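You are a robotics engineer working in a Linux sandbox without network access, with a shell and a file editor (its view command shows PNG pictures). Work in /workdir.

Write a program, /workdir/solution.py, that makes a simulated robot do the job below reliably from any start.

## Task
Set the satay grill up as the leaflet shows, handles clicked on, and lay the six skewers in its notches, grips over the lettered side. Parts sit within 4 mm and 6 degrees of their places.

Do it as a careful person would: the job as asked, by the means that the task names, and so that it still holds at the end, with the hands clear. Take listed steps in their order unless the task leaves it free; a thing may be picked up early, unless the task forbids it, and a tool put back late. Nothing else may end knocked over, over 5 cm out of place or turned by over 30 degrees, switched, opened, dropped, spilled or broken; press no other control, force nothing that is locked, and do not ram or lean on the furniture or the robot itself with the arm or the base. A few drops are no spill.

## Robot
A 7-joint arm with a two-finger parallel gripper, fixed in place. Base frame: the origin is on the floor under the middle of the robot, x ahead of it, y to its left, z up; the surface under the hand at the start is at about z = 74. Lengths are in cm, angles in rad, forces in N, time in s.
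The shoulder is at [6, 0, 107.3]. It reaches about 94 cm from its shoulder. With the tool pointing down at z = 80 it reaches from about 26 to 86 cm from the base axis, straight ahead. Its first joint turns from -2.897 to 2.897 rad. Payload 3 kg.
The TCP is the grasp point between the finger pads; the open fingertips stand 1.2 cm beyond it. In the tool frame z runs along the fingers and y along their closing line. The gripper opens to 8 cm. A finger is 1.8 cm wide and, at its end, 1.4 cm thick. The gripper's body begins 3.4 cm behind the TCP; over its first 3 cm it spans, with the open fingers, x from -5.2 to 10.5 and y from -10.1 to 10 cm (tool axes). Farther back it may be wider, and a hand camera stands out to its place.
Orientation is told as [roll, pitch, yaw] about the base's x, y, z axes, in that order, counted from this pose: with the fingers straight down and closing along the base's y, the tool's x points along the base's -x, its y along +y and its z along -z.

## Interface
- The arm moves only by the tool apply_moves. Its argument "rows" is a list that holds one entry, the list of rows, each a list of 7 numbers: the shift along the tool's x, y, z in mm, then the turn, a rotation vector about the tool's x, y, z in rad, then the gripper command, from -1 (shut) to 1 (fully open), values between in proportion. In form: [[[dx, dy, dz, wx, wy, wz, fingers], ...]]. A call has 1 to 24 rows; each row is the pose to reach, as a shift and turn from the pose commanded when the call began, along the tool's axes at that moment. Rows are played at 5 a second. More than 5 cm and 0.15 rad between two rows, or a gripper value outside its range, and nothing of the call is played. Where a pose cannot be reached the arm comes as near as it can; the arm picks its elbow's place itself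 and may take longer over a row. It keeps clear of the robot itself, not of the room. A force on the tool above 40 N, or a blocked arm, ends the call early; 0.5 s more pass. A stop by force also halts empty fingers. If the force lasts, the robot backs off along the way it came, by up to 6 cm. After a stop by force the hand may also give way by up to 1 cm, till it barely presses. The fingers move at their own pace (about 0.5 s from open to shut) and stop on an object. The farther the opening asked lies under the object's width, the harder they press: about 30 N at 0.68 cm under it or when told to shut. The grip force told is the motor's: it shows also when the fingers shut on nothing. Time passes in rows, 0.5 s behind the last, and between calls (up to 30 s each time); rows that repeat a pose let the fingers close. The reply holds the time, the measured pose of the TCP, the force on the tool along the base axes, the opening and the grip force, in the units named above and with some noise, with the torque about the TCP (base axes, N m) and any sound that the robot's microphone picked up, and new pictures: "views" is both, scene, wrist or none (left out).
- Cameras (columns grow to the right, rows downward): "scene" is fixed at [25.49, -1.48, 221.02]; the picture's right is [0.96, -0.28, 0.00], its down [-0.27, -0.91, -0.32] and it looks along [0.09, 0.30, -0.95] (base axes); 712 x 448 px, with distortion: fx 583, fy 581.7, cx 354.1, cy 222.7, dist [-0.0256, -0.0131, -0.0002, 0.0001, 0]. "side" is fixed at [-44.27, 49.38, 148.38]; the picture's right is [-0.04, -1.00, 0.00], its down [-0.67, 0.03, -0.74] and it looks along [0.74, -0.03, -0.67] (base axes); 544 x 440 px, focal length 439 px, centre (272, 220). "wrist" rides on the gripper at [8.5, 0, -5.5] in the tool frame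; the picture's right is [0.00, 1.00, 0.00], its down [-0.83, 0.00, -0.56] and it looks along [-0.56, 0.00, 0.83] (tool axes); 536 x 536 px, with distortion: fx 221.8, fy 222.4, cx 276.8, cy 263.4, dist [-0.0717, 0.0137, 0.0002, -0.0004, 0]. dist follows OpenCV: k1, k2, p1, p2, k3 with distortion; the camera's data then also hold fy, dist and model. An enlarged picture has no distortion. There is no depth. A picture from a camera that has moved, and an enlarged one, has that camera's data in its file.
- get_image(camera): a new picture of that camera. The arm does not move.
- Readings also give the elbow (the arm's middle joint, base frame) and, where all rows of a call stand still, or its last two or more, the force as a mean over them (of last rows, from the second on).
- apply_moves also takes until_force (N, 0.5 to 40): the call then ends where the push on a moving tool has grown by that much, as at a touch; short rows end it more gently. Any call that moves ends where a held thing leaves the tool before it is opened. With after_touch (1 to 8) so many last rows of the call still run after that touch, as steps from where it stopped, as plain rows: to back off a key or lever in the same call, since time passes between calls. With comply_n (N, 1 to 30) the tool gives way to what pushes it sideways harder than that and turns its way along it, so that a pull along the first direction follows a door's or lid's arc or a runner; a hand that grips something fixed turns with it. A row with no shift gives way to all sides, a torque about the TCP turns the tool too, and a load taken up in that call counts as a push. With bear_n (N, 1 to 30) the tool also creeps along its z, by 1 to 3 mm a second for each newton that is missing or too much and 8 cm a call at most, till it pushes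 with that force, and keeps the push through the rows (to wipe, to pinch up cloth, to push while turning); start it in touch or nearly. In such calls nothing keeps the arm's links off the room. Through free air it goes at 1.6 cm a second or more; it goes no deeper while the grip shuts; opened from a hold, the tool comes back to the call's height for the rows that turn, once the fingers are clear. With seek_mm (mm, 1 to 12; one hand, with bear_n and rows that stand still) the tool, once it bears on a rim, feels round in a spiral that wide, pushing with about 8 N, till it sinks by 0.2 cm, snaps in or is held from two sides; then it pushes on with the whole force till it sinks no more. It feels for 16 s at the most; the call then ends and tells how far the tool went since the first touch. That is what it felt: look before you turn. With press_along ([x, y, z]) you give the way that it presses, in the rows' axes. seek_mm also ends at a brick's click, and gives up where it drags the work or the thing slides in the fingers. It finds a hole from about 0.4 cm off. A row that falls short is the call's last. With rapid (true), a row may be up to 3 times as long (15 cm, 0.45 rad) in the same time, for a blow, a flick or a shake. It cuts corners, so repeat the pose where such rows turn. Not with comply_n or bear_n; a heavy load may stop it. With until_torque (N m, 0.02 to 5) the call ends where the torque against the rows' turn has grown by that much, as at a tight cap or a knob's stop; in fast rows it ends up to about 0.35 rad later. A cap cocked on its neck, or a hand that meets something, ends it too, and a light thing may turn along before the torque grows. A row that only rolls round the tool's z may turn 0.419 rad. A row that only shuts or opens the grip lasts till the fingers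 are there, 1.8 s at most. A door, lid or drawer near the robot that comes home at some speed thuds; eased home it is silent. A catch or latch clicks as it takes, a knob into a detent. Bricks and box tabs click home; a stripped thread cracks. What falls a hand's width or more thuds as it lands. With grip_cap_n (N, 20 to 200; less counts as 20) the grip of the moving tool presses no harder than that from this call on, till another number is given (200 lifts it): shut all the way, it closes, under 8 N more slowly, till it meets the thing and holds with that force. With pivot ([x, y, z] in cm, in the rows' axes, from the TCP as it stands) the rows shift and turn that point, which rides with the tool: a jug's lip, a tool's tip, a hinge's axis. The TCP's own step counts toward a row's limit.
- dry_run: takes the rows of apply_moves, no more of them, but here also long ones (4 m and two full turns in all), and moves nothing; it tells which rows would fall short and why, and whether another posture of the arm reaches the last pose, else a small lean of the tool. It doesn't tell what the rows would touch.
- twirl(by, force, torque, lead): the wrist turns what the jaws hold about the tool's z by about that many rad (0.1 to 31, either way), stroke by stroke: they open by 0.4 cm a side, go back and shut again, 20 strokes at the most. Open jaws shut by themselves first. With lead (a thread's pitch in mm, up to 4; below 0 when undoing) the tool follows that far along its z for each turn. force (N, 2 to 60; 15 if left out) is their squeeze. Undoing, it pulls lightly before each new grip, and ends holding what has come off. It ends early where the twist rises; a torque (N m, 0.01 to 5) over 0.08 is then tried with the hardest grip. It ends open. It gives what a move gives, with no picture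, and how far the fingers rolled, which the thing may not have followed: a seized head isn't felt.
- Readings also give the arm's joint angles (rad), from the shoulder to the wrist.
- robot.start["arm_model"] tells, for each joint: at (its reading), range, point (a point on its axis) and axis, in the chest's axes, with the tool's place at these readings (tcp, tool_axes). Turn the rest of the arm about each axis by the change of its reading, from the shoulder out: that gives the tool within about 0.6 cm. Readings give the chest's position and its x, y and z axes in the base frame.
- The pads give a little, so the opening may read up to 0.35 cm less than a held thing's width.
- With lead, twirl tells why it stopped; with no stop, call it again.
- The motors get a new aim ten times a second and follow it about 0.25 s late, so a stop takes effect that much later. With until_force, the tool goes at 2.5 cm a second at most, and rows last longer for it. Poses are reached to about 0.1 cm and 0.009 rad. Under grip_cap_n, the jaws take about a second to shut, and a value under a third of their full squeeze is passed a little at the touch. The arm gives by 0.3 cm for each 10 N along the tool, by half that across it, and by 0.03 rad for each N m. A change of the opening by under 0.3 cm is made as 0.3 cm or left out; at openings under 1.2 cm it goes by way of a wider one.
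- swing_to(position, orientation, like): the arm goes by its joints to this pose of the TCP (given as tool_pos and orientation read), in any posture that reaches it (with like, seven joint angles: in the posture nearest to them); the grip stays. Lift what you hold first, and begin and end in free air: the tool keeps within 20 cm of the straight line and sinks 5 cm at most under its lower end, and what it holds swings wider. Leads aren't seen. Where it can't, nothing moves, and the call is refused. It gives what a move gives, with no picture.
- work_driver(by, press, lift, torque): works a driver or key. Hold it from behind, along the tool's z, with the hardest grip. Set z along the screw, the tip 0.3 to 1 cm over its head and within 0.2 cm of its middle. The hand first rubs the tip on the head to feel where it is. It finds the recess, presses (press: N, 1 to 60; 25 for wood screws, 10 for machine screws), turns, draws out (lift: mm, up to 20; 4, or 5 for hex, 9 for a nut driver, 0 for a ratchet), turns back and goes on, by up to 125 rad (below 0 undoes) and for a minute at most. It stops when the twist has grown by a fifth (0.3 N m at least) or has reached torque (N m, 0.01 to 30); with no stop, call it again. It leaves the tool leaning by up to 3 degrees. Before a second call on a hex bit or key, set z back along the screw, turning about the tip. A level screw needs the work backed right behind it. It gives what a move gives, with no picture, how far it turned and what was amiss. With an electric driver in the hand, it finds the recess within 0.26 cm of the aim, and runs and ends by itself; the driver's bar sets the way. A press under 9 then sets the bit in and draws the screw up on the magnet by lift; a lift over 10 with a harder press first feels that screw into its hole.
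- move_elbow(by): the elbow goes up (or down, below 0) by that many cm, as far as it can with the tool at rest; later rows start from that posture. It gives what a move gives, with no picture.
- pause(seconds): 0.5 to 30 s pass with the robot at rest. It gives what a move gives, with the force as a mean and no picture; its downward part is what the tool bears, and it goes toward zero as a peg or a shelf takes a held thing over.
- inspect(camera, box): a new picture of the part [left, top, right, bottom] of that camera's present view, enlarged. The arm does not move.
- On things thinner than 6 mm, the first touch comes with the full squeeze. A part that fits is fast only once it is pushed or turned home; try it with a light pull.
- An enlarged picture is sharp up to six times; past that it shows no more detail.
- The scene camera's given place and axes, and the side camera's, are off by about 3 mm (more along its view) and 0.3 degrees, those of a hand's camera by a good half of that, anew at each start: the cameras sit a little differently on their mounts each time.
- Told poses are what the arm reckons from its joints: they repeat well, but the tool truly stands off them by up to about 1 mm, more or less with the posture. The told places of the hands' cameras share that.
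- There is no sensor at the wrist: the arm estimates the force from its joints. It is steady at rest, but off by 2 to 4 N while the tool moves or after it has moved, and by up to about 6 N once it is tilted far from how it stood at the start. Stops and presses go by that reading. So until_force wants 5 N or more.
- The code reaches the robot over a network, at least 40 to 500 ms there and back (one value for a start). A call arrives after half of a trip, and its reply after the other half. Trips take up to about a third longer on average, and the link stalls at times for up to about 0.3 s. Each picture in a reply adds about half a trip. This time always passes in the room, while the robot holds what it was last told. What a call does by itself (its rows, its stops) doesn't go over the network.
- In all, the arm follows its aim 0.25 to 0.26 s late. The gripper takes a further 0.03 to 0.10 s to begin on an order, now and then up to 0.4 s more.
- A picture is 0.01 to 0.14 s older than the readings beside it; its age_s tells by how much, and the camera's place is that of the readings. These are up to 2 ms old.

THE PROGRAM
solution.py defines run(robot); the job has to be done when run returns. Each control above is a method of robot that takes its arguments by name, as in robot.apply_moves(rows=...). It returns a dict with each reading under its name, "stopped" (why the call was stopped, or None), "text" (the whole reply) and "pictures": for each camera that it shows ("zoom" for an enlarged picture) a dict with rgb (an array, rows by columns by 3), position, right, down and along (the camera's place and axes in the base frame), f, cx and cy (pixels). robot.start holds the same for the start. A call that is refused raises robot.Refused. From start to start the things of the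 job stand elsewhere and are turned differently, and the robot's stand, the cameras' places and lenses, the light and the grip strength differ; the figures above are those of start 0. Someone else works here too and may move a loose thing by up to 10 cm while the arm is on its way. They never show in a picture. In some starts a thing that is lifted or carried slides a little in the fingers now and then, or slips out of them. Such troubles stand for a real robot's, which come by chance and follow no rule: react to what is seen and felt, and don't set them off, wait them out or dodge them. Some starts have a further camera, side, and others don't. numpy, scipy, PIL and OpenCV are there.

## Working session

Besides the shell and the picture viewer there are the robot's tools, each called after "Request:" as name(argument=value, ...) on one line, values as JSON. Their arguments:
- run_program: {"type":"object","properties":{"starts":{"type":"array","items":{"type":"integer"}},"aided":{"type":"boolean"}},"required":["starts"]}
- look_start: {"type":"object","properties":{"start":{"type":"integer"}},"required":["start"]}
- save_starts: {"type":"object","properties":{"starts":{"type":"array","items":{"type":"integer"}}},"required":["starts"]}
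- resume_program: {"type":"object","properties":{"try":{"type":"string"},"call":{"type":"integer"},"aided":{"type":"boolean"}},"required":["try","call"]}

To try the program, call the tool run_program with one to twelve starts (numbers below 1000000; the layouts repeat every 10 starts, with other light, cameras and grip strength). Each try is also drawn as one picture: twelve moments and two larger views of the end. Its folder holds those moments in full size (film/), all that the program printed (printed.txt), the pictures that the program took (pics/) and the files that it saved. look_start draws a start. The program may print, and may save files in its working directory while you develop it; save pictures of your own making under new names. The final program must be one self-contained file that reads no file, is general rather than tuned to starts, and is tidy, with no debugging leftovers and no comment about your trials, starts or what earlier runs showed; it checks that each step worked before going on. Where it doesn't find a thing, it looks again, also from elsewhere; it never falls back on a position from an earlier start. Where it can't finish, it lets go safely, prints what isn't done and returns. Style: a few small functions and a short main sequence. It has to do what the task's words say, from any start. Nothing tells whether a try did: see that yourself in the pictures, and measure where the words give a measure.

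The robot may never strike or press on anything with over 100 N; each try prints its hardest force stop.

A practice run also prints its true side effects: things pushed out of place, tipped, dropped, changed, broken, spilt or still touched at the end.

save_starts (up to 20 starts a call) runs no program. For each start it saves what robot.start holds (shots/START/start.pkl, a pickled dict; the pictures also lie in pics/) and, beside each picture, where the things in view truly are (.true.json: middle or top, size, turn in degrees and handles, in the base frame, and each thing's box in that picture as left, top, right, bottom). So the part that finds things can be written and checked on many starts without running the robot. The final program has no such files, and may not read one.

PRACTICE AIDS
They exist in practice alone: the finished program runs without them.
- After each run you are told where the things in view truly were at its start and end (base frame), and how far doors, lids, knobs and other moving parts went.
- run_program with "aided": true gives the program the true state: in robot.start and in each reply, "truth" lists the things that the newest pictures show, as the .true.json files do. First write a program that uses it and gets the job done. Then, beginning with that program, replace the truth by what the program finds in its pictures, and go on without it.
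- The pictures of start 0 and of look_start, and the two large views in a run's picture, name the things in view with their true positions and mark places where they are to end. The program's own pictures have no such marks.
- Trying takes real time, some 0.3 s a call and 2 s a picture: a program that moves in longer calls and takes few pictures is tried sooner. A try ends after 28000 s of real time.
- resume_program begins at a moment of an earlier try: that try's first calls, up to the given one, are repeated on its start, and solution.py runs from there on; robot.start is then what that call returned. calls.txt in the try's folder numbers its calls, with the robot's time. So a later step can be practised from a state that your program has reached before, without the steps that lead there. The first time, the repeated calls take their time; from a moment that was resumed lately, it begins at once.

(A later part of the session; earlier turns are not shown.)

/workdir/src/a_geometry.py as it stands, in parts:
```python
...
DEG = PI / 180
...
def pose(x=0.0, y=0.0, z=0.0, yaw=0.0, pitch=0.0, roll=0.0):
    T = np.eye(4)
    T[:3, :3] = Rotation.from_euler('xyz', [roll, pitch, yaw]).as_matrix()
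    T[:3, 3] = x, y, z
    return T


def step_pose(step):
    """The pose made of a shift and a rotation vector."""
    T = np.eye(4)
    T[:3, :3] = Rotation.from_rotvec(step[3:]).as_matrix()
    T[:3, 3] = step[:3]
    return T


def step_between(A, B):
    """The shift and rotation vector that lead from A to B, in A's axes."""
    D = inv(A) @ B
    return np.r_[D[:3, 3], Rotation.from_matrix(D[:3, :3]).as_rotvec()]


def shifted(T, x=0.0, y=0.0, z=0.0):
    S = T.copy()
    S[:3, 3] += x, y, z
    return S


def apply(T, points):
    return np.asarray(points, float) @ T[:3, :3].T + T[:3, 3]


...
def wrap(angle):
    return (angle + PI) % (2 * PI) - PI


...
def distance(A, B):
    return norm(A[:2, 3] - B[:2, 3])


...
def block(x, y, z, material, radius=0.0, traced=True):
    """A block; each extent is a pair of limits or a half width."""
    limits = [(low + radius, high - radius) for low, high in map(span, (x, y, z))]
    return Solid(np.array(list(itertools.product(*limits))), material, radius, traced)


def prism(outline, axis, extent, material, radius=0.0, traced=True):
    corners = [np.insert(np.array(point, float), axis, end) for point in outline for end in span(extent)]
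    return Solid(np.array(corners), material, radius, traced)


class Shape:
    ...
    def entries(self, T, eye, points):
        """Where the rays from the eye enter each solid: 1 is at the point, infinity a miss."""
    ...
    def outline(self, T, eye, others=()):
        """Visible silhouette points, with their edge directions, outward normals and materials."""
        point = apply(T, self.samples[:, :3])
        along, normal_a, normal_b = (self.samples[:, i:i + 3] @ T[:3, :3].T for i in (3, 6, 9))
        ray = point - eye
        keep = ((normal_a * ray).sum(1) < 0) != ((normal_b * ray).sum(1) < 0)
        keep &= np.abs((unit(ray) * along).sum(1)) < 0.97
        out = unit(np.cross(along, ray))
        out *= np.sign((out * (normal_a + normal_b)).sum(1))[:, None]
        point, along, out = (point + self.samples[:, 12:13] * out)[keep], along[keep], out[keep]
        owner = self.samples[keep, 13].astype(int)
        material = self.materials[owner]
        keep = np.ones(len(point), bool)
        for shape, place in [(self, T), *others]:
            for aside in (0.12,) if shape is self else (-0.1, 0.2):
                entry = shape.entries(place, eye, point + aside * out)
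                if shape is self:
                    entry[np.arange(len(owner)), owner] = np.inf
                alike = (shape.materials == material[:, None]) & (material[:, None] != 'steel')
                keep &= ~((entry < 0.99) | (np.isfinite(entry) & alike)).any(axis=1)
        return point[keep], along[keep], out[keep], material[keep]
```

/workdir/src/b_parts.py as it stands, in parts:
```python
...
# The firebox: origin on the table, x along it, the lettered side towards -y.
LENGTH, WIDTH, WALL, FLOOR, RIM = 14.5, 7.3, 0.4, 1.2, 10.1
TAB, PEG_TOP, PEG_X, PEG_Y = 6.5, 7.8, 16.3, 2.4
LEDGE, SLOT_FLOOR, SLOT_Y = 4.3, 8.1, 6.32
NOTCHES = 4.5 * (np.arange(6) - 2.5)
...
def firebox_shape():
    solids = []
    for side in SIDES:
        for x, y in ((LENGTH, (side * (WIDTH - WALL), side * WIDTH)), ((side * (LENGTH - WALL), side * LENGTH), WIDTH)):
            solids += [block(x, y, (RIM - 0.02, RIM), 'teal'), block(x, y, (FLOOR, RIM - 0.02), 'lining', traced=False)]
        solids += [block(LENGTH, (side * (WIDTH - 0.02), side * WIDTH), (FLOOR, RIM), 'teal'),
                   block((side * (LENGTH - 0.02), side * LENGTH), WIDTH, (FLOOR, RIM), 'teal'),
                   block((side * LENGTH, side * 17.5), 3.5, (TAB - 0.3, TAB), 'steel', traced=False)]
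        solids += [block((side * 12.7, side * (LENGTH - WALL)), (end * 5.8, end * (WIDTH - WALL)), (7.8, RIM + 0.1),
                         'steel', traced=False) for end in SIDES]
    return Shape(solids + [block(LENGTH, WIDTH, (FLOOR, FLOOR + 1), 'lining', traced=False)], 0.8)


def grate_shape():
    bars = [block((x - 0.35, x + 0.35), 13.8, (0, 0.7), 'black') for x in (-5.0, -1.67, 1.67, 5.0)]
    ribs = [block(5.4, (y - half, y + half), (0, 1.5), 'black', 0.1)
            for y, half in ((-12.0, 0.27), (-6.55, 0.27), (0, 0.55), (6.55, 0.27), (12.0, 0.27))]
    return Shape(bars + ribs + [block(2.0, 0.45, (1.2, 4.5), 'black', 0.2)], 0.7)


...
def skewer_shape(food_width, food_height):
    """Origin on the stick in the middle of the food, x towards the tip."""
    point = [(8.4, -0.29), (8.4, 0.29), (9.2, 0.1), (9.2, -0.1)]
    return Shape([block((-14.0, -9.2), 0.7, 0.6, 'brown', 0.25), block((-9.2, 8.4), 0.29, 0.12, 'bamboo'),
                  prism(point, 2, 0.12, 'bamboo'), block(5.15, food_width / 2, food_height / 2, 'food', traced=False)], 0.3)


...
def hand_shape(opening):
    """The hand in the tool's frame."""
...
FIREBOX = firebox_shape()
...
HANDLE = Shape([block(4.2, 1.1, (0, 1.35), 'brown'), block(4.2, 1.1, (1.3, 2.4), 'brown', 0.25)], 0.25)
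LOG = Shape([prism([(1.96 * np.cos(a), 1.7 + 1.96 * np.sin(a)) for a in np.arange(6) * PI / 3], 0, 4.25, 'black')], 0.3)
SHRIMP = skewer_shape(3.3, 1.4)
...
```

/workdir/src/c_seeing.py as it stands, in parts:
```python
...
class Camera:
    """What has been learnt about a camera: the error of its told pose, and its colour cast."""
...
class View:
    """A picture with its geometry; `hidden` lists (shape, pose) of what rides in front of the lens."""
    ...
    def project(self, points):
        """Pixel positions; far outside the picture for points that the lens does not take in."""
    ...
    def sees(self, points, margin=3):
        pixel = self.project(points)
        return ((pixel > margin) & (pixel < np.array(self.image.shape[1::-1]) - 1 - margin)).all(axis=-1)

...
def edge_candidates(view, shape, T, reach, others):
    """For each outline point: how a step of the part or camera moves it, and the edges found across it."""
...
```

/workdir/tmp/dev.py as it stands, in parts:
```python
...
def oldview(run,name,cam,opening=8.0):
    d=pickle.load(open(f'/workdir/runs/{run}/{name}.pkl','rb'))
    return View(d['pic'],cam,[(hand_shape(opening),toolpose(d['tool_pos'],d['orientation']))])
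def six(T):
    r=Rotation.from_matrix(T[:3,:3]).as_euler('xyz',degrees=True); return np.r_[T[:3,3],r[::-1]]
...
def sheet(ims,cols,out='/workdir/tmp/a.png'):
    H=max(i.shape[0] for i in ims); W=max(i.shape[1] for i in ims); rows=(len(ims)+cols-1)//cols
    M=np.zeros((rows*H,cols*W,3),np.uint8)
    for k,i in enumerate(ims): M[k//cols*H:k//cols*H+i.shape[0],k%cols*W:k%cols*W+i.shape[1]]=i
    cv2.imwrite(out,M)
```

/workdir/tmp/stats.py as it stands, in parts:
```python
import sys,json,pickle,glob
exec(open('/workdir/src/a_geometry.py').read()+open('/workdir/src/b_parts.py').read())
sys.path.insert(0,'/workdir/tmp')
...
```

View /workdir/tmp/a.png

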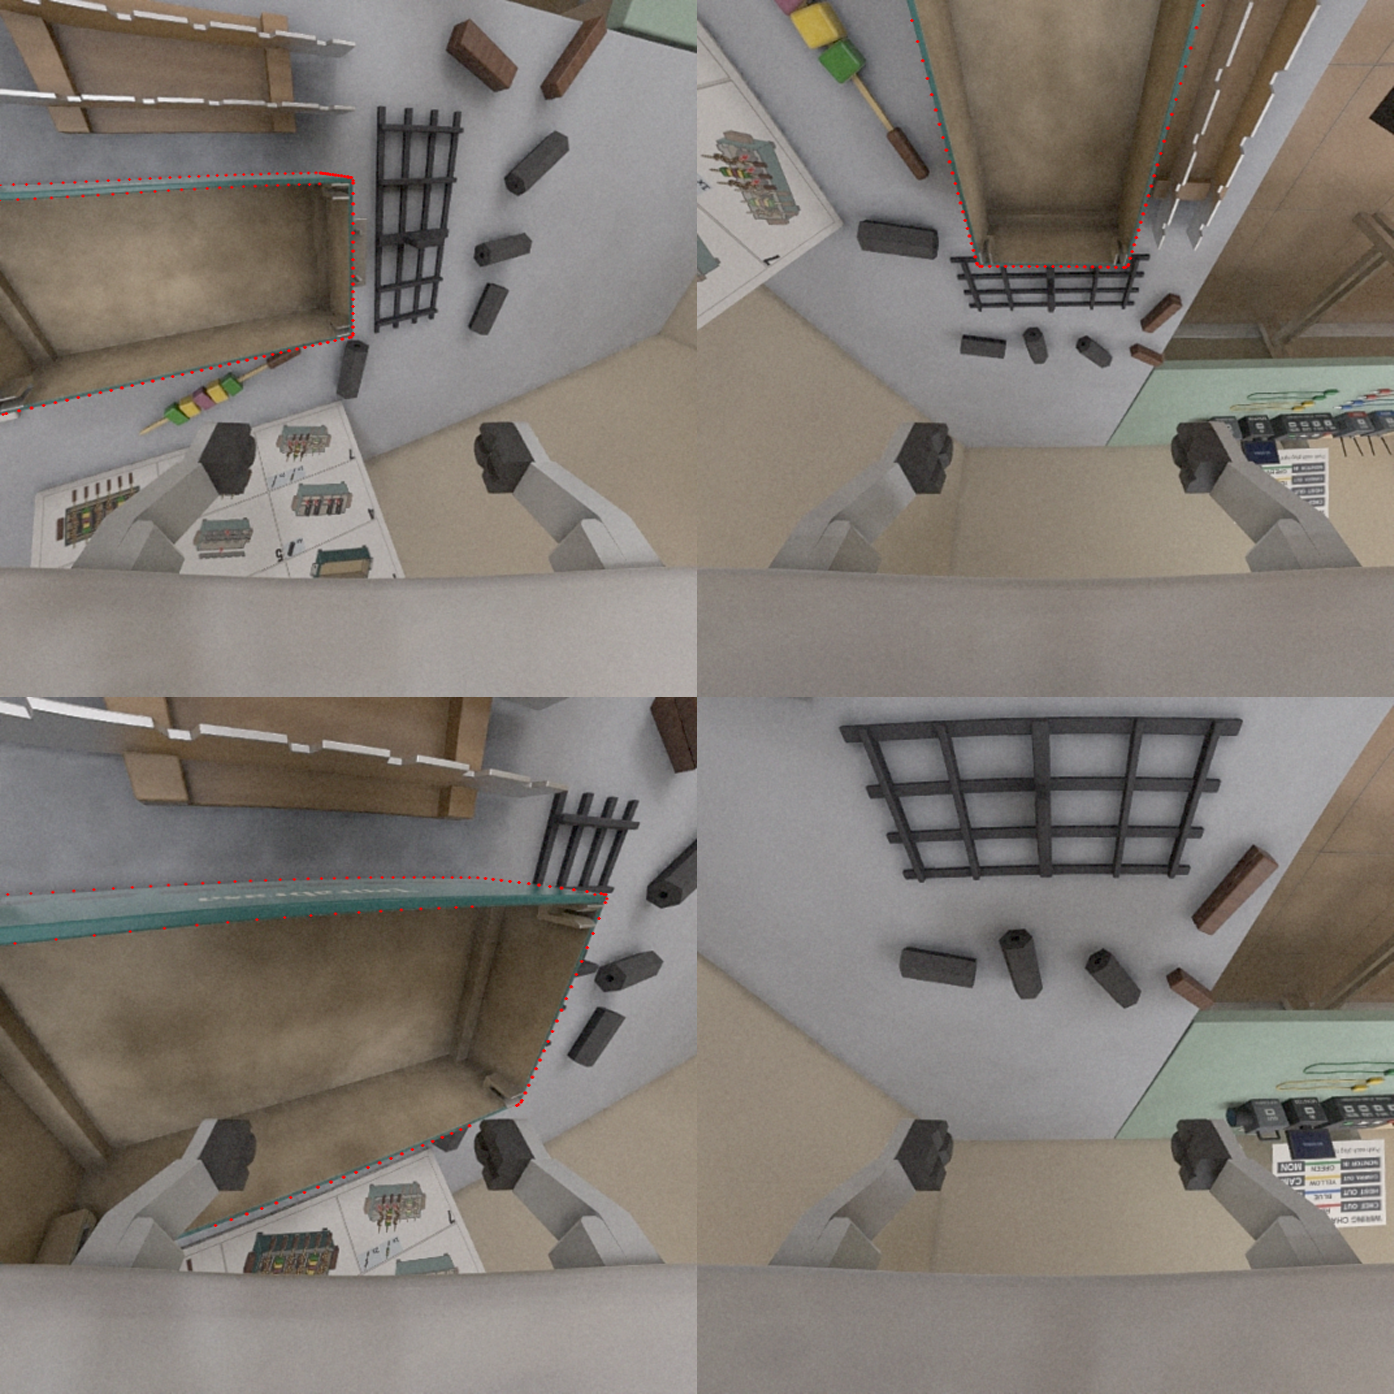

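```bash
cd /workdir/tmp; python3 - <<'E'
p='/workdir/src/a_geometry.py'; s=open(p).read()
old=s[s.index("        keep = np.ones(len(point), bool)\n        for shape, place"):s.index("        return point[keep], along[keep], out[keep], material[keep]")]
new='''        entry = self.entries(T, eye, point + 0.12 * out)
        entry[np.arange(len(owner)), owner] = np.inf
        nearest, backdrop = entry.min(axis=1), self.materials[entry.argmin(axis=1)]
        keep = (nearest > 0.99) & (np.isinf(nearest) | (backdrop != material) | (material == 'steel'))
        for shape, place in others:
            for aside in (-0.1, 0.2):
                keep &= shape.entries(place, eye, point + aside * out).min(axis=1) > 1.02
'''
open(p,'w').write(s.replace(old,new))
E
cat >> dev.py <<'E'
def residuals(shape,T,V,reach=0.3,sym=(1,1,0),least=12,others=()):
    R={}
    for v in V:
        lever,off,st,px=edge_candidates(v,shape,T,reach,others)
        if not len(px): continue
        P,al,out,m=shape.outline(T,v.eye,[*v.hidden,*others]); s=v.sees(P,6); P=apply(inv(T),P[s]); out=out[s]@T[:3,:3]; al=al[s]@T[:3,:3]
        b=(st*np.exp(-0.5*(off/(0.8*reach))**2)).argmax(1); r=off[np.arange(len(b)),b]; ok=st[np.arange(len(b)),b]>0.3
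        core=shape.samples[np.argmin(norm(P[:,None]-shape.samples[None,:,:3],axis=2),axis=1),:3]
        for p,o,a,x in zip(core[ok],out[ok],al[ok],r[ok]):
            k=np.abs(a).argmax(); sg=np.where(np.array(sym)>0,np.sign(p),1)
            if abs(a[k])<0.99: continue
            key=('xyz'[k],)+tuple(np.round(np.delete(p*sg,k),2).tolist())
            R.setdefault(key,[]).append(np.r_[np.delete(o*sg,k),x])
    for k,v in sorted(R.items()):
        v=np.array(v)
        if len(v)>least: print('   ',k,len(v),'move',np.linalg.solve(v[:,:2].T@v[:,:2]+0.3*np.eye(2),v[:,:2].T@v[:,2]),'n',v[:,:2].mean(0),'r',v[:,2].mean().round(3))
def vortho(view,T,u,v,w,ur,vr,s=40,gamma=0.6):
    us=np.arange(ur[0],ur[1],1/s); vs=np.arange(vr[1],vr[0],-1/s); X=np.zeros((len(vs),len(us),3))+w
    X[...,u]=us[None]; X[...,v]=vs[:,None]
    im=cv2.remap(view.picture['rgb'][:,:,::-1].copy(),view.project(apply(T,X)).astype(np.float32),None,cv2.INTER_CUBIC)
    im=(255*(im/255.)**gamma).astype(np.uint8)
    for a in range(int(np.ceil(ur[0])),int(ur[1])+1):
        for b in range(int(np.ceil(vr[0])),int(vr[1])+1): cv2.drawMarker(im,(int(round((a-ur[0])*s)),int(round((vr[1]-b)*s))),(0,0,255),cv2.MARKER_CROSS,5)
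        cv2.putText(im,str(a),(int((a-ur[0])*s)-6,12),0,0.4,(0,255,255),1)
    for b in range(int(np.ceil(vr[0])),int(vr[1])+1): cv2.putText(im,str(b),(0,int((vr[1]-b)*s)+4),0,0.4,(0,255,255),1)
    return im
E
cat > t8.py <<'E'
from dev import *
cam=Camera(); D='004_start3'
W=lambda *n:[oldview(D,x,cam) for x in n]
V=[oldview('007_start3',f'c{k}',cam) for k in range(10) if k!=7]+W('tabA_f','tabA2_f','tabA3_f','tabB_f','tabB2_f','rail_f','tabA','tabA2','tabA3','tabB','tabB2')
f=fit(FIREBOX,pose(52,14.6,74,-92*DEG),V,[2,2,1,1e-4,1e-4,0.1],0.8,mount_slack=[.2,.2,.2,.004,.004,.004]); B=f.pose
print(six(B),f.support,six(cam.mount)); residuals(FIREBOX,B,V)
S=[1,1,0.3,0.02,0.02,0.1]
for name,sh,G,ns,sym in [('handle',HANDLE,pose(34.4,48.6,74,69*DEG),['handle','handle_f','log_f','grate2_f','grate1_f'],(1,1,0)),('log',LOG,pose(44.5,60.5,74,-53*DEG),['log','log_f','grate1_f','handle_f','grate2_f'],(1,1,0)),
   ('grate',GRATE,pose(53,41.7,74,90*DEG),['grate1','grate2','grate1_f','grate2_f','grate1c','grate2c'],(1,1,0)),('rail',RAIL,pose(39.7,18.2,74.5,-91*DEG),['rail','raill','railr','rail_f'],(1,1,0)),
   ('shrimp',SHRIMP,pose(42.43,-15.9,75.5,87*DEG),['sk','sk_f','tabA_f','tabA2_f'],(0,1,0)),('veg',VEGETABLE,pose(60.22,-19,75.65,92*DEG),['sk','sk2','sk2_f','tabA_f'],(0,1,0))]:
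    v=W(*ns); g=fit(sh,G,v,[1,1,0.03,0.003,0.003,0.1],0.5); print(name,six(g.pose),round(g.support,2),g.points)
    residuals(sh,g.pose,v,0.2,sym,least=8 if name!='rail' else 25)
a,b,c,d,e=W('tabB','tabB2','tabA3','tabA','tabA2')
sheet([vortho(a,B,1,2,[-12.7,0,0],(-8,8),(1,11),45),vortho(b,B,1,2,[-12.7,0,0],(-8,8),(1,11),45),vortho(c,B,1,2,[14.5,0,0],(-8,8),(-1,11),45),vortho(c,B,1,2,[16.3,0,0],(-4,4),(4,10),90),
  vortho(d,B,0,1,[0,0,6.5],(11,19),(-5,1),90),vortho(d,B,0,1,[0,0,10.2],(11,19),(-8,-2),90)],2)
E
python3 t8.py
```

```text
[ 52.02  14.57  73.88 -91.6    0.     0.  ] 0.7366543845587581 [-0.2   0.06  0.2   0.   -0.03  0.16]
    ('x', 6.9, 10.08) 553 move [0.03 0.  ] n [-0.85 -0.46] r -0.029
    ('x', 6.9, 10.1) 168 move [ 0.02 -0.06] n [-0.89  0.32] r -0.035
    ('x', 7.3, 1.2) 142 move [-0.09  0.8 ] n [ 0.91 -0.32] r -0.344
    ('x', 7.3, 10.08) 105 move [ 0.01 -0.24] n [ 0.99 -0.11] r 0.036
    ('x', 7.3, 10.1) 1089 move [-0.01  0.03] n [0.84 0.47] r 0.002
    ('y', 14.1, 10.08) 174 move [-0.03  0.04] n [-0.79 -0.53] r 0.004
    ('y', 14.1, 10.1) 142 move [ 0.01 -0.01] n [-0.89  0.3 ] r -0.009
    ('y', 14.5, 1.2) 67 move [-0.11  0.77] n [ 0.93 -0.23] r -0.278
    ('y', 14.5, 10.08) 88 move [-0.   -0.04] n [ 1.   -0.04] r 0.001
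    ('y', 14.5, 10.1) 316 move [-0.03  0.01] n [0.8  0.51] r -0.017
    ('z', 14.48, 7.3) 18 move [0.02 0.  ] n [-0.24  0.97] r -0.0
    ('z', 14.5, 7.28) 26 move [ 0.   -0.02] n [ 1.   -0.07] r 0.005
    ('z', 14.5, 7.3) 322 move [-0.09 -0.06] n [0.62 0.58] r -0.091
handle [34.45 48.55 74.05 68.94  0.02 -0.01] 1.0 431
    ('x', 0.85, 2.15) 126 move [ 0.03 -0.06] n [0.79 0.57] r -0.008
    ('x', 1.1, 0.0) 155 move [0.01 0.07] n [ 0.87 -0.44] r -0.021
    ('y', 3.95, 2.15) 26 move [-0.05  0.08] n [0.85 0.51] r -0.001
    ('y', 4.2, 0.0) 18 move [-0.05  0.04] n [ 0.94 -0.35] r -0.057
    ('y', 4.2, 1.35) 32 move [-0.02  0.  ] n [1. 0.] r -0.016
    ('z', 3.95, 0.85) 24 move [-0.02  0.01] n [0.76 0.51] r -0.012
    ('z', 4.2, 1.1) 48 move [-0.05 -0.02] n [0.76 0.51] r -0.046
log [ 44.55  60.48  73.99 -52.81  -0.05  -0.01] 1.0 413
    ('x', 0.98, 0.0) 51 move [0.13 0.17] n [ 0.75 -0.64] r -0.009
    ('x', 0.98, 3.4) 114 move [-0.01 -0.04] n [0.78 0.62] r -0.033
    ('x', 1.96, 1.7) 87 move [0.   0.07] n [ 0.9  -0.44] r -0.028
    ('y', 4.25, 0.0) 28 move [-0.    0.09] n [ 0.88 -0.34] r -0.034
    ('y', 4.25, 3.4) 35 move [-0.01 -0.03] n [0.79 0.52] r -0.025
grate [53.01 41.62 73.98 89.98  0.07  0.05] 0.94 1878
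    ('x', 0.25, 4.3) 26 move [ 0.06 -0.1 ] n [0.92 0.27] r 0.026
    ('x', 0.45, 0.1) 36 move [ 0.01 -0.01] n [ 0.89 -0.45] r 0.014
    ('x', 0.45, 1.4) 78 move [ 0.04 -0.32] n [0.97 0.13] r -0.001
    ('x', 6.38, 0.1) 75 move [0.05 0.05] n [-0.87 -0.46] r -0.071
    ('x', 6.38, 1.4) 21 move [ 0.04 -0.01] n [-0.97  0.24] r -0.043
    ('x', 6.72, 0.1) 24 move [ 0.06 -0.01] n [ 0.98 -0.21] r 0.065
    ('x', 6.72, 1.4) 76 move [ 0.1  -0.19] n [0.86 0.47] r 0.0
    ('x', 11.83, 0.1) 87 move [-0.09  0.09] n [-0.85 -0.43] r 0.042
    ('x', 12.17, 1.4) 88 move [-0.04 -0.16] n [0.83 0.48] r -0.115
    ('x', 13.8, 0.7) 42 move [ 0.01 -0.2 ] n [0.8  0.55] r -0.102
    ('y', 1.32, 0.0) 196 move [-0.02  0.19] n [-0.93 -0.26] r -0.029
    ('y', 1.32, 0.7) 75 move [ 0.04 -0.02] n [-0.85  0.52] r -0.043
    ('y', 2.02, 0.0) 73 move [-0.03  0.02] n [ 0.87 -0.49] r -0.038
    ('y', 2.02, 0.7) 203 move [ 0.06 -0.09] n [0.92 0.29] r 0.034
    ('y', 4.65, 0.0) 215 move [-0.05  0.19] n [-0.9  -0.37] r -0.023
    ('y', 4.65, 0.7) 64 move [-0.  0.] n [-0.91  0.41] r 0.004
    ('y', 5.3, 1.4) 40 move [-0.06 -0.15] n [0.88 0.41] r -0.118
    ('y', 5.35, 0.0) 84 move [-0.05  0.02] n [ 0.93 -0.37] r -0.053
    ('y', 5.35, 0.7) 226 move [ 0.01 -0.08] n [0.88 0.41] r -0.025
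    ('z', 1.8, 0.25) 41 move [-0.04  0.06] n [0.3  0.75] r 0.038
    ('z', 4.65, 13.8) 9 move [ 0.01 -0.06] n [-0.75  0.54] r -0.047
    ('z', 5.3, 0.45) 9 move [ 0.   -0.01] n [0.9  0.44] r -0.005
    ('z', 5.3, 6.38) 16 move [-0.    0.07] n [ 0.8  -0.45] r -0.034
    ('z', 5.3, 11.83) 14 move [-0.05 -0.08] n [ 0.72 -0.51] r 0.005
rail [ 39.64  18.17  74.49 -91.25  -0.     0.07] 0.76 1198
    ('x', 0.15, 0.0) 123 move [-0.04  0.02] n [ 0.84 -0.54] r -0.047
    ('x', 0.15, 2.69) 47 move [ 0.01 -0.01] n [ 0.81 -0.59] r 0.016
    ('x', 0.15, 2.7) 116 move [-0.12  0.12] n [0.8  0.36] r -0.053
    ('x', 0.15, 3.59) 141 move [ 0.01 -0.  ] n [ 0.8  -0.61] r 0.008
    ('x', 0.15, 3.6) 284 move [-0.04 -0.03] n [0.79 0.61] r -0.051
    ('z', 13.95, 0.15) 58 move [-0.02 -0.04] n [0.73 0.69] r -0.041
shrimp [ 42.35 -15.95  75.51  87.46   0.03  -0.01] 0.97 380
    ('x', 0.29, -0.12) 91 move [-0.05  0.03] n [ 0.97 -0.23] r -0.054
    ('x', 0.29, 0.12) 92 move [ 0.   -0.05] n [0.96 0.26] r -0.01
    ('x', 0.45, -0.35) 57 move [-0.13 -0.26] n [ 0.97 -0.22] r -0.066
    ('x', 0.45, 0.35) 58 move [-0.02 -0.03] n [0.96 0.26] r -0.025
    ('y', -13.75, 0.35) 9 move [0.04 0.05] n [-0.8   0.58] r -0.008
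    ('z', -13.75, 0.45) 9 move [ 0.04 -0.08] n [-0.3   0.94] r -0.085
    ('z', -9.45, 0.45) 11 move [ 0.27 -0.4 ] n [0.42 0.87] r -0.246
veg [ 60.2  -19.06  75.65  92.27  -0.01  -0.  ] 0.97 367
    ('x', 0.29, -0.12) 89 move [-0.04 -0.01] n [ 0.85 -0.5 ] r -0.027
    ('x', 0.29, 0.12) 93 move [-0.01 -0.03] n [0.84 0.52] r -0.02
    ('x', 0.45, -0.35) 60 move [-0.09 -0.1 ] n [ 0.85 -0.49] r -0.027
    ('x', 0.45, 0.35) 45 move [-0.04 -0.02] n [0.89 0.45] r -0.043
    ('y', -13.75, 0.35) 9 move [0.03 0.05] n [-0.77  0.63] r 0.006
    ('z', -13.75, 0.45) 11 move [ 0.07 -0.04] n [-0.56  0.81] r -0.071
    ('z', -9.45, 0.45) 10 move [ 0.12 -0.38] n [0.69 0.69] r -0.185
```

View /workdir/tmp/a.png

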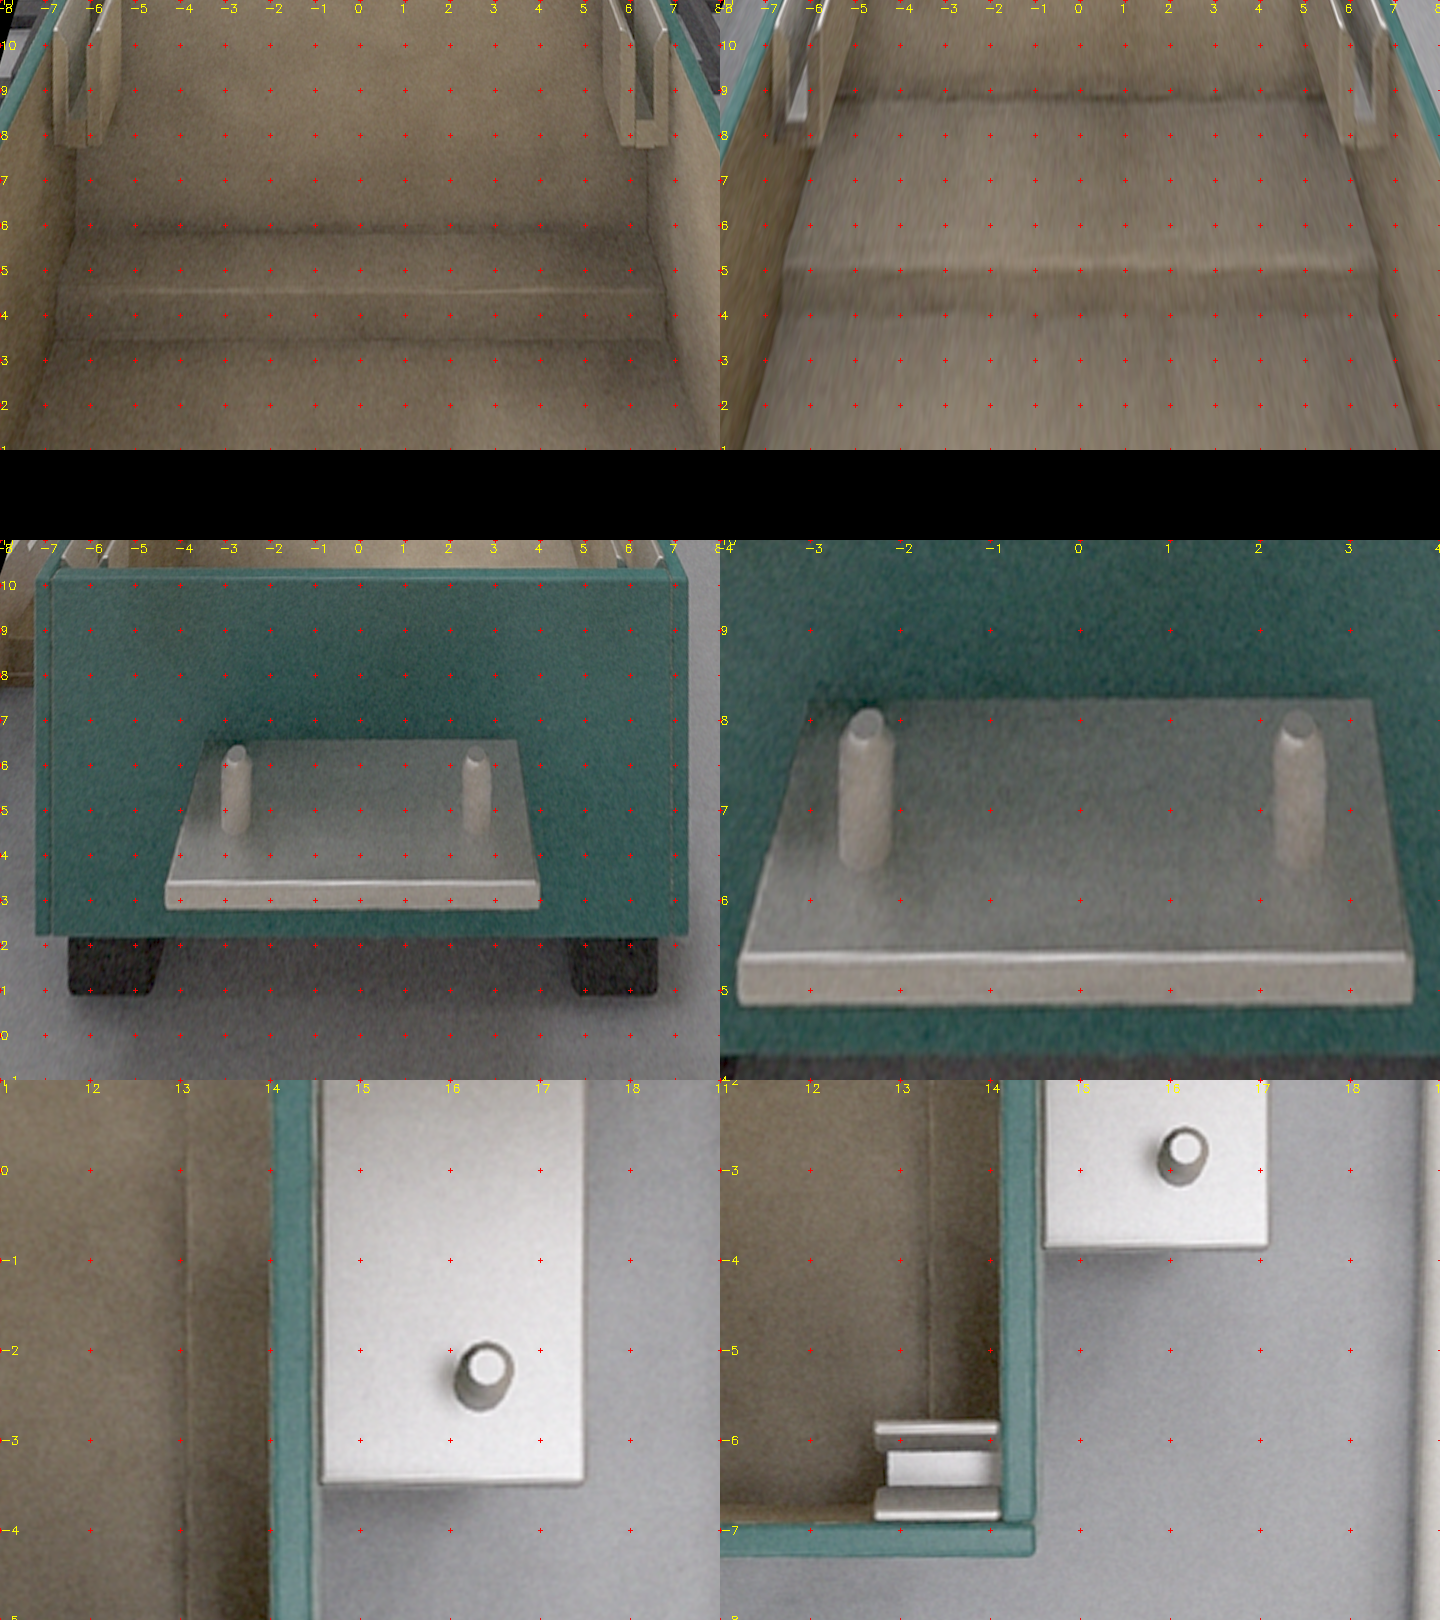

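```bash
cd /workdir/src; python3 - <<'E'
p='b_parts.py'; s=open(p).read()
s=s.replace("LENGTH, WIDTH, WALL, FLOOR, RIM = 14.5, 7.3, 0.4, 1.2, 10.1","LENGTH, WIDTH, WALL, FLOOR, RIM = 14.5, 7.3, 0.4, 2.0, 10.0")
s=s.replace("TAB, PEG_TOP, PEG_X, PEG_Y = 6.5, 7.8, 16.3, 2.4","TAB, PEG_TOP, PEG_X, PEG_Y = 6.45, 7.85, 16.3, 2.4")
s=s.replace("LEDGE, SLOT_FLOOR, SLOT_Y = 4.3, 8.1, 6.32","LEDGE, SLOT_FLOOR, SLOT_Y = 4.2, 8.2, 6.32")
s=s.replace("(7.8, RIM + 0.1)","(7.7, RIM + 0.2)")
s=s.replace("13.8, (0, 0.7), 'black') for","13.8, (0, 0.6), 'black', 0.05) for")
s=s.replace("(0, 1.5), 'black', 0.1)","(0, 1.35), 'black', 0.1)")
s=s.replace("((-12.0, 0.27), (-6.55, 0.27), (0, 0.55), (6.55, 0.27), (12.0, 0.27))","((-11.9, 0.3), (-6.6, 0.3), (0, 0.55), (6.6, 0.3), (11.9, 0.3))")
s=s.replace("block(2.0, 0.45, (1.2, 4.5)","block(2.0, 0.5, (1.0, 4.5)")
s=s.replace("block((-14.0, -9.2), 0.7, 0.6, 'brown', 0.25), block((-9.2, 8.4), 0.29, 0.12, 'bamboo')","block((-14.0, -9.2), 0.68, 0.58, 'brown', 0.25), block((-9.2, 8.4), 0.28, 0.1, 'bamboo')")
s=s.replace("point = [(8.4, -0.29), (8.4, 0.29), (9.2, 0.1), (9.2, -0.1)]","point = [(8.4, -0.28), (8.4, 0.28), (9.2, 0.1), (9.2, -0.1)]").replace("prism(point, 2, 0.12,","prism(point, 2, 0.1,")
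s=s.replace("prism([(1.96 * np.cos(a), 1.7 + 1.96 * np.sin(a))","prism([(1.95 * np.cos(a), 1.7 + 1.95 * np.sin(a))")
open(p,'w').write(s)
E
cat > d_arm.py <<'E'


# ---------------------------------------------------------------- the arm

DOWN = np.diag([-1.0, 1.0, -1.0, 1.0])
FINGERTIP = 1.2
TWIST_MIDDLE, TWIST_RANGE = 0.78, 2.65


def tool_at(x, y, z, yaw=0.0, pitch=0.0, roll=0.0):
    """A tool pose; at zero angles it points down, with the camera on its -x side."""
    return pose(x, y, z, yaw, pitch, roll) @ DOWN


class Arm:
    def __init__(self, robot):
        self.robot, self.reply = robot, robot.start
        self.shoulder = np.array(robot.start['chest position']) + robot.start['arm_model']['point'][1]
        self.cameras = {name: Camera() for name in robot.start['pictures']}
        self.asked_opening = self.opening

    @property
    def tool(self):
        return tool_at(*self.reply['tool_pos'], *self.reply['orientation'][::-1])

    @property
    def opening(self):
        return self.reply['opening']

    def reaches(self, T):
        """Whether the wrist stays well inside its range of distance and twist."""
        to_shoulder = apply(inv(T), self.shoulder) + [0, 0, 20.7]
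        stretch = np.hypot(np.hypot(*to_shoulder[:2]) - 8.8, to_shoulder[2])
        twist = np.arctan2(to_shoulder[1], to_shoulder[0])
        return 21.8 < stretch < 71.2 and abs(wrap(twist - TWIST_MIDDLE)) < TWIST_RANGE

    def polar(self, T):
        """A pose as bearing and radius from the shoulder, height, twist and lean."""
        x, y, _ = T[:3, 3] - self.shoulder
        bearing = np.arctan2(y, x)
        turn = Rotation.from_matrix((pose(yaw=-bearing) @ T @ DOWN)[:3, :3])
        twist = TWIST_MIDDLE + wrap(2 * np.arctan2(*turn.as_quat()[2:]) - TWIST_MIDDLE)
        lean = (turn * Rotation.from_euler('z', -twist)).as_rotvec()
        return np.array([bearing, np.hypot(x, y), T[2, 3], twist, *lean[:2]])

    def from_polar(self, bearing, radius, z, twist=0.0, *lean):
        lean = lean or (0.0, 0.0)
        return pose(*self.shoulder[:2], z, bearing) @ step_pose([radius, 0, 0, *lean, 0]) @ tool_at(0, 0, 0, twist)

    def follow(self, path, **options):
        """Play a list of poses; returns whether it ran to its end."""
        fingers = float(np.clip(self.asked_opening / 4 - 1, -1, 1))
        for first in range(0, len(path), 24):
            tool = self.tool
            rows = [[*(step_between(tool, T) * [10, 10, 10, 1, 1, 1]).tolist(), fingers] for T in path[first:first + 24]]
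            self.reply = self.robot.apply_moves(rows=[rows], **options)
            if self.reply['stopped']:
                return False
        return True

    @staticmethod
    def line(A, B, pace):
        """Poses from A to B, at most `pace` cm apart."""
        step = step_between(A, B)
        count = int(np.ceil(max(norm(step[:3]) / pace, norm(step[3:]) / min(0.12, 0.08 * pace), 1)))
        return [A @ step_pose(step * (i + 1) / count) for i in range(count)]

    def move(self, T, pace=2.5, **options):
        return self.follow(self.line(self.tool, T, pace), **options)

    def settle(self, T, within=0.03):
        """Go to a pose close by, and trim away what the arm falls short of it."""
        for _ in range(3):
            error = step_between(self.tool, T)
            if norm(error[:3]) < within and norm(error[3:]) < 0.1 * within:
                break
            self.move(T, 1.0)

    def rise(self, height, pace=2.5):
        return self.move(shifted(self.tool, z=height), pace)

    def set_opening(self, opening):
        self.asked_opening = opening
        self.follow([self.tool] * 2)

    def look(self, name='wrist'):
        picture = self.robot.get_image(camera=name)['pictures'][name]
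        return View(picture, self.cameras[name], [(hand_shape(round(self.opening, 1)), self.tool)])
E
cat > ../tmp/exp1.py <<'E'

np.set_printoptions(precision=2,suppress=True,linewidth=170)
def six(T):
    r=Rotation.from_matrix(T[:3,:3]).as_euler('xyz',degrees=True); return np.r_[T[:3,3],r[::-1]].round(2)
def swing(a,T):
    p,q=a.polar(a.tool),a.polar(T)
    n=int(np.ceil(max(distance(a.tool,T)*1.3/3.5,abs(q[2]-p[2])/3,abs(q[3]-p[3]+q[0]-p[0])/0.11,1)))
    a.follow([a.from_polar(*(p+(q-p)*(i+1)/n)) for i in range(n)])
def save(v,n): cv2.imwrite(n+'.png',v.picture['rgb'][:,:,::-1])
def run(robot):
    a=Arm(robot); tr=robot.start['truth']
    b=[t for t in tr if 'firebox' in t['name']][0]; B=pose(*b['centre'][:2],74,b['yaw']*DEG)
    V=[]
    for yaw,x,z in [(-PI/2,0,24),(0,0,30),(PI/2,0,22),(PI,-3,28),(1.5*PI-0.2,0,24)]:
        T=B@tool_at(x,0,z,yaw+PI/2*0)
        if a.reaches(T): swing(a,T); V.append(a.look())
    f=fit(FIREBOX,B,V,[2,2,0.1,1e-4,1e-4,0.1],0.8,mount_slack=[.2,.2,.2,.004,.004,.004]); B=f.pose
    print(six(B),f.support,len(V),six(a.cameras['wrist'].mount))
    for t,side,depth in zip([t for t in tr if 'handle' in t['name']],(-1,1),(0.55,0.7)):
        H=pose(*t['centre'][:2],74,wrap((t['yaw']+90)*DEG))
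        G=tool_at(0,0,2.4+FINGERTIP-depth)
        if abs(a.polar(H@G)[3])>PI/2: H=H@pose(yaw=PI)
        a.asked_opening=4.5
        swing(a,shifted(H@G,z=14)); a.move(shifted(H@G,z=4)); v=a.look()
        f=fit(HANDLE,H,[v],[1,1,0.03,.003,.003,.1]); H=f.pose; print('handle',six(H),f.support)
        a.move(H@G,1.0); print('err',step_between(H@G,a.tool).round(3)); a.settle(H@G); print('err',step_between(H@G,a.tool).round(3))
        a.set_opening(0); print(a.opening,a.reply['finger_force']); a.rise(14)
        goal=pose(side*PEG_X,0,RIM+0.12+depth-2.4,PI/2)
        swing(a,shifted(B@goal@G,z=3)); v=a.look()
        h=fit(HANDLE,a.tool@inv(G),[v],[.5,.1,.5,.02,.1,.02],0.4); G2=inv(h.pose)@a.tool; print('in hand',six(inv(inv(G))@inv(G2)),h.support,h.points)
        f=fit(FIREBOX,B,[v],[.3,.3,0.05,1e-4,1e-4,0.005],0.4,[(HANDLE,h.pose)]); print('box',six(inv(B)@f.pose),f.support,f.points); B2=f.pose
        a.move(shifted(B2@goal@G2,z=0.3),1.0); a.settle(shifted(B2@goal@G2,z=0.3)); v=a.look(); save(v,f'h{side}a')
        h=fit(HANDLE,a.tool@inv(G2),[v],[.5,.1,.5,.02,.1,.02],0.4); G2=inv(h.pose)@a.tool; print('in hand',six(G@inv(G2)),h.support,h.points)
        f=fit(FIREBOX,B,[v],[.3,.3,0.05,1e-4,1e-4,0.005],0.4,[(HANDLE,h.pose)]); print('box',six(inv(B)@f.pose),f.support,f.points); B2=f.pose
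        a.settle(B2@goal@G2); print('err',step_between(B2@goal@G2,a.tool).round(3), a.reply['force'])
        a.set_opening(2.7); print(a.reply['text'][:200].replace('\n',' | ')); v=a.look(); save(v,f'h{side}b')
        h=fit(HANDLE,B2@pose(side*PEG_X,0,7.0,PI/2),[v],[.2,.2,1,.1,.1,.05],0.9); print('dropped',six(inv(B2)@h.pose),h.support)
        a.rise(1.5); a.set_opening(0)
        P=B2@tool_at(side*PEG_X,0,12.5,0 if side<0 else 0)
        swing(a,shifted(P,z=1))
        a.move(shifted(P,z=-3.3),0.2,until_force=35); print(a.reply['text'].replace('\n',' | ')[:400]); print('tip',six(inv(B2)@a.tool)[2]-1.2)
        a.rise(6); v=a.look(); save(v,f'h{side}c')
        h=fit(HANDLE,B2@pose(side*PEG_X,0,6.6,PI/2),[v],[.2,.2,1,.1,.1,.05],0.9); print('pressed',six(inv(B2)@h.pose),h.support)
        a.rise(5)
E
cd ..; cat src/[a-d]_*.py tmp/exp1.py > solution.py
```

```text
(no output)
```

Request:
run_program(starts=[3], aided=true)

```text
start 3: the program ran to its end; ended at 107 s after 68 calls; force stops 0; side effects: none; picture: runs/008_start3/film.png
truly, at the start (base frame, cm): grill firebox middle [52.0, 14.6, 79.1], turned -92.0 degrees; fire grate middle [53.0, 41.7, 76.2], turned 0.0 degrees; charcoal log middle [44.5, 60.5, 75.7], turned -143.0 degrees; charcoal log middle [71.4, 32.0, 75.7], turned 77.0 degrees; charcoal log middle [56.3, 57.9, 75.7], turned -175.0 degrees; charcoal log middle [66.7, 57.7, 75.7], turned 74.0 degrees; notched rail middle [35.3, 18.3, 76.3], turned -91.0 degrees; notched rail middle [39.7, 18.2, 76.3], turned -91.0 degrees; shrimp skewer middle [36.0, -12.8, 75.5], turned 2.0 degrees; vegetable skewer middle [69.2, 13.7, 74.8], turned -163.0 degrees; shrimp skewer middle [42.3, -18.3, 75.5], turned -3.0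 degrees; shrimp skewer middle [47.4, -18.5, 75.5], turned -3.0 degrees; vegetable skewer middle [60.3, -21.4, 75.6], turned 2.0 degrees; shrimp skewer middle [52.5, -18.7, 75.5], turned -3.0 degrees; grill handle middle [34.4, 48.6, 75.2], turned -21.0 degrees; grill handle middle [33.1, 63.1, 75.2], turned 53.0 degrees
truly, at the end (base frame, cm): grill firebox middle [52.0, 14.6, 79.1], turned -92.0 degrees; fire grate middle [53.0, 41.7, 76.2], turned 0.0 degrees; charcoal log middle [44.5, 60.5, 75.7], turned -143.0 degrees; charcoal log middle [71.4, 32.0, 75.7], turned 77.0 degrees; charcoal log middle [56.3, 57.9, 75.7], turned -175.0 degrees; charcoal log middle [66.7, 57.7, 75.7], turned 74.0 degrees; notched rail middle [35.3, 18.3, 76.3], turned -91.0 degrees; notched rail middle [39.7, 18.2, 76.3], turned -91.0 degrees; shrimp skewer middle [36.0, -12.8, 75.5], turned 2.0 degrees; vegetable skewer middle [69.2, 13.7, 74.8], turned -163.0 degrees; shrimp skewer middle [42.3, -18.3, 75.5], turned -3.0 degrees; shrimp skewer middle [47.4, -18.5, 75.5], turned -3.0 degrees; vegetable skewer middle [60.3, -21.4, 75.6], turned 2.0 degrees; shrimp skewer middle [52.5, -18.7, 75.5], turned -3.0 degrees; grill handle middle [52.5, 30.9, 81.7], turned -91.0 degrees; grill handle middle [51.6, -1.7, 81.7], turned -91.0 degrees
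.61  74.03 -91.53   0.    -0.  ] 0.7993494282083764 4 [-0.18  0.05  0.17 -0.03 -0.03  0.13]
handle [34.47 48.58 74.   68.74  0.   -0.02] 1.0
err [ 0.04 -0.07 -0.01 -0.01 -0.    0.  ]
err [-0.    0.01 -0.02  0.   -0.01  0.  ]
2.08 34.9
in hand [ 0.06 -0.04 -0.03  0.27  0.17 -0.03] 1.0 69
box [-0.02  0.01  0.02  0.07 -0.    0.  ] 0.7731936942441737 141
in hand [-0.03  0.01  0.01  0.36  0.65 -0.13] 0.9997187957310363 69
box [-0.    0.01  0.01  0.01 -0.    0.  ] 0.5992630682729271 123
err [ 0.04  0.01  0.01  0.    0.   -0.01] [1.1, 0.2, 1.3]
time: 46.4 | tool_pos: [52.4, 30.9, 85.33] | orientation: [0.002, -0.009, -0.026] | force: [1.1, 0.2, 1.6] | mean force: [1.14, 0.27, 1.49] | wrist_torque: [0.0, 0.27, -0.04] | opening: 2.68 | finger_force: 0.1 | joi
dropped [-16.29   0.09   6.64  90.84   0.03   0.39] 1.0
time: 57.5 | tool_pos: [52.44, 30.93, 84.15] | orientation: [0.002, 0.003, -1.599] | force: [-6.9, -3.2, 22.8] | wrist_torque: [-0.16, 0.23, 0.1] | opening: 0.0 | finger_force: 27.5 | joint angles: [1.29, 0.522, -0.684, 2.164, 0.562, 0.635, 1.801] | elbow: [16.89, 18.99, 131.51] | joints allow a turn about the tool's z of: [0.524, -6.283] | chest position: [-0.06, -0.02, 107.3] | chest axes: [[1.0
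tip 8.91
pressed [-16.31   0.03   6.72  91.05  -0.38  -1.02] 0.9781354009296942
handle [ 33.05  63.09  74.   142.64  -0.    -0.02] 0.9676919167096409
err [-0.04 -0.03 -0.02 -0.   -0.   -0.  ]
err [ 0.05 -0.06 -0.04  0.    0.   -0.  ]
2.11 34.9
in hand [ 0.05  0.01  0.04 -0.02 -0.05 -0.09] 1.0 70
box [ 0.02 -0.05 -0.   -0.03  0.   -0.  ] 0.8028361379707261 126
in hand [ 0.04 -0.02  0.04 -0.07 -0.21  0.23] 1.0 71
box [ 0.02 -0.04 -0.01  0.03  0.    0.  ] 0.7309909459265472 115
err [ 0.   -0.07  0.01 -0.    0.    0.01] [-0.3, 0.0, 1.6]
time: 92.8 | tool_pos: [51.51, -1.73, 85.28] | orientation: [-0.003, 0.007, -0.031] | force: [-0.2, 0.2, 1.9] | mean force: [-0.2, 0.12, 1.88] | wrist_torque: [-0.02, 0.04, 0.04] | opening: 2.7 | finger_force: 0.1 | 
dropped [16.27  0.05  6.62 90.5   0.1  -0.19] 0.9881038296208163
time: 103.8 | tool_pos: [51.57, -1.66, 84.13] | orientation: [0.0, 0.002, -1.59] | force: [-9.5, 0.8, 32.1] | wrist_torque: [0.01, 0.45, 0.1] | opening: 0.0 | finger_force: 26.6 | joint angles: [0.874, 0.302, -0.834, 2.52, 0.513, 0.469, 1.187] | elbow: [20.12, 7.3, 135.81] | joints allow a turn about the tool's z of: [1.222, -5.236] | chest position: [-0.1, 0.02, 107.32] | chest axes: [[1.0, 0.0, 
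tip 8.92
pressed [16.31  0.01  6.53 90.19  0.39  0.02] 0.46
```

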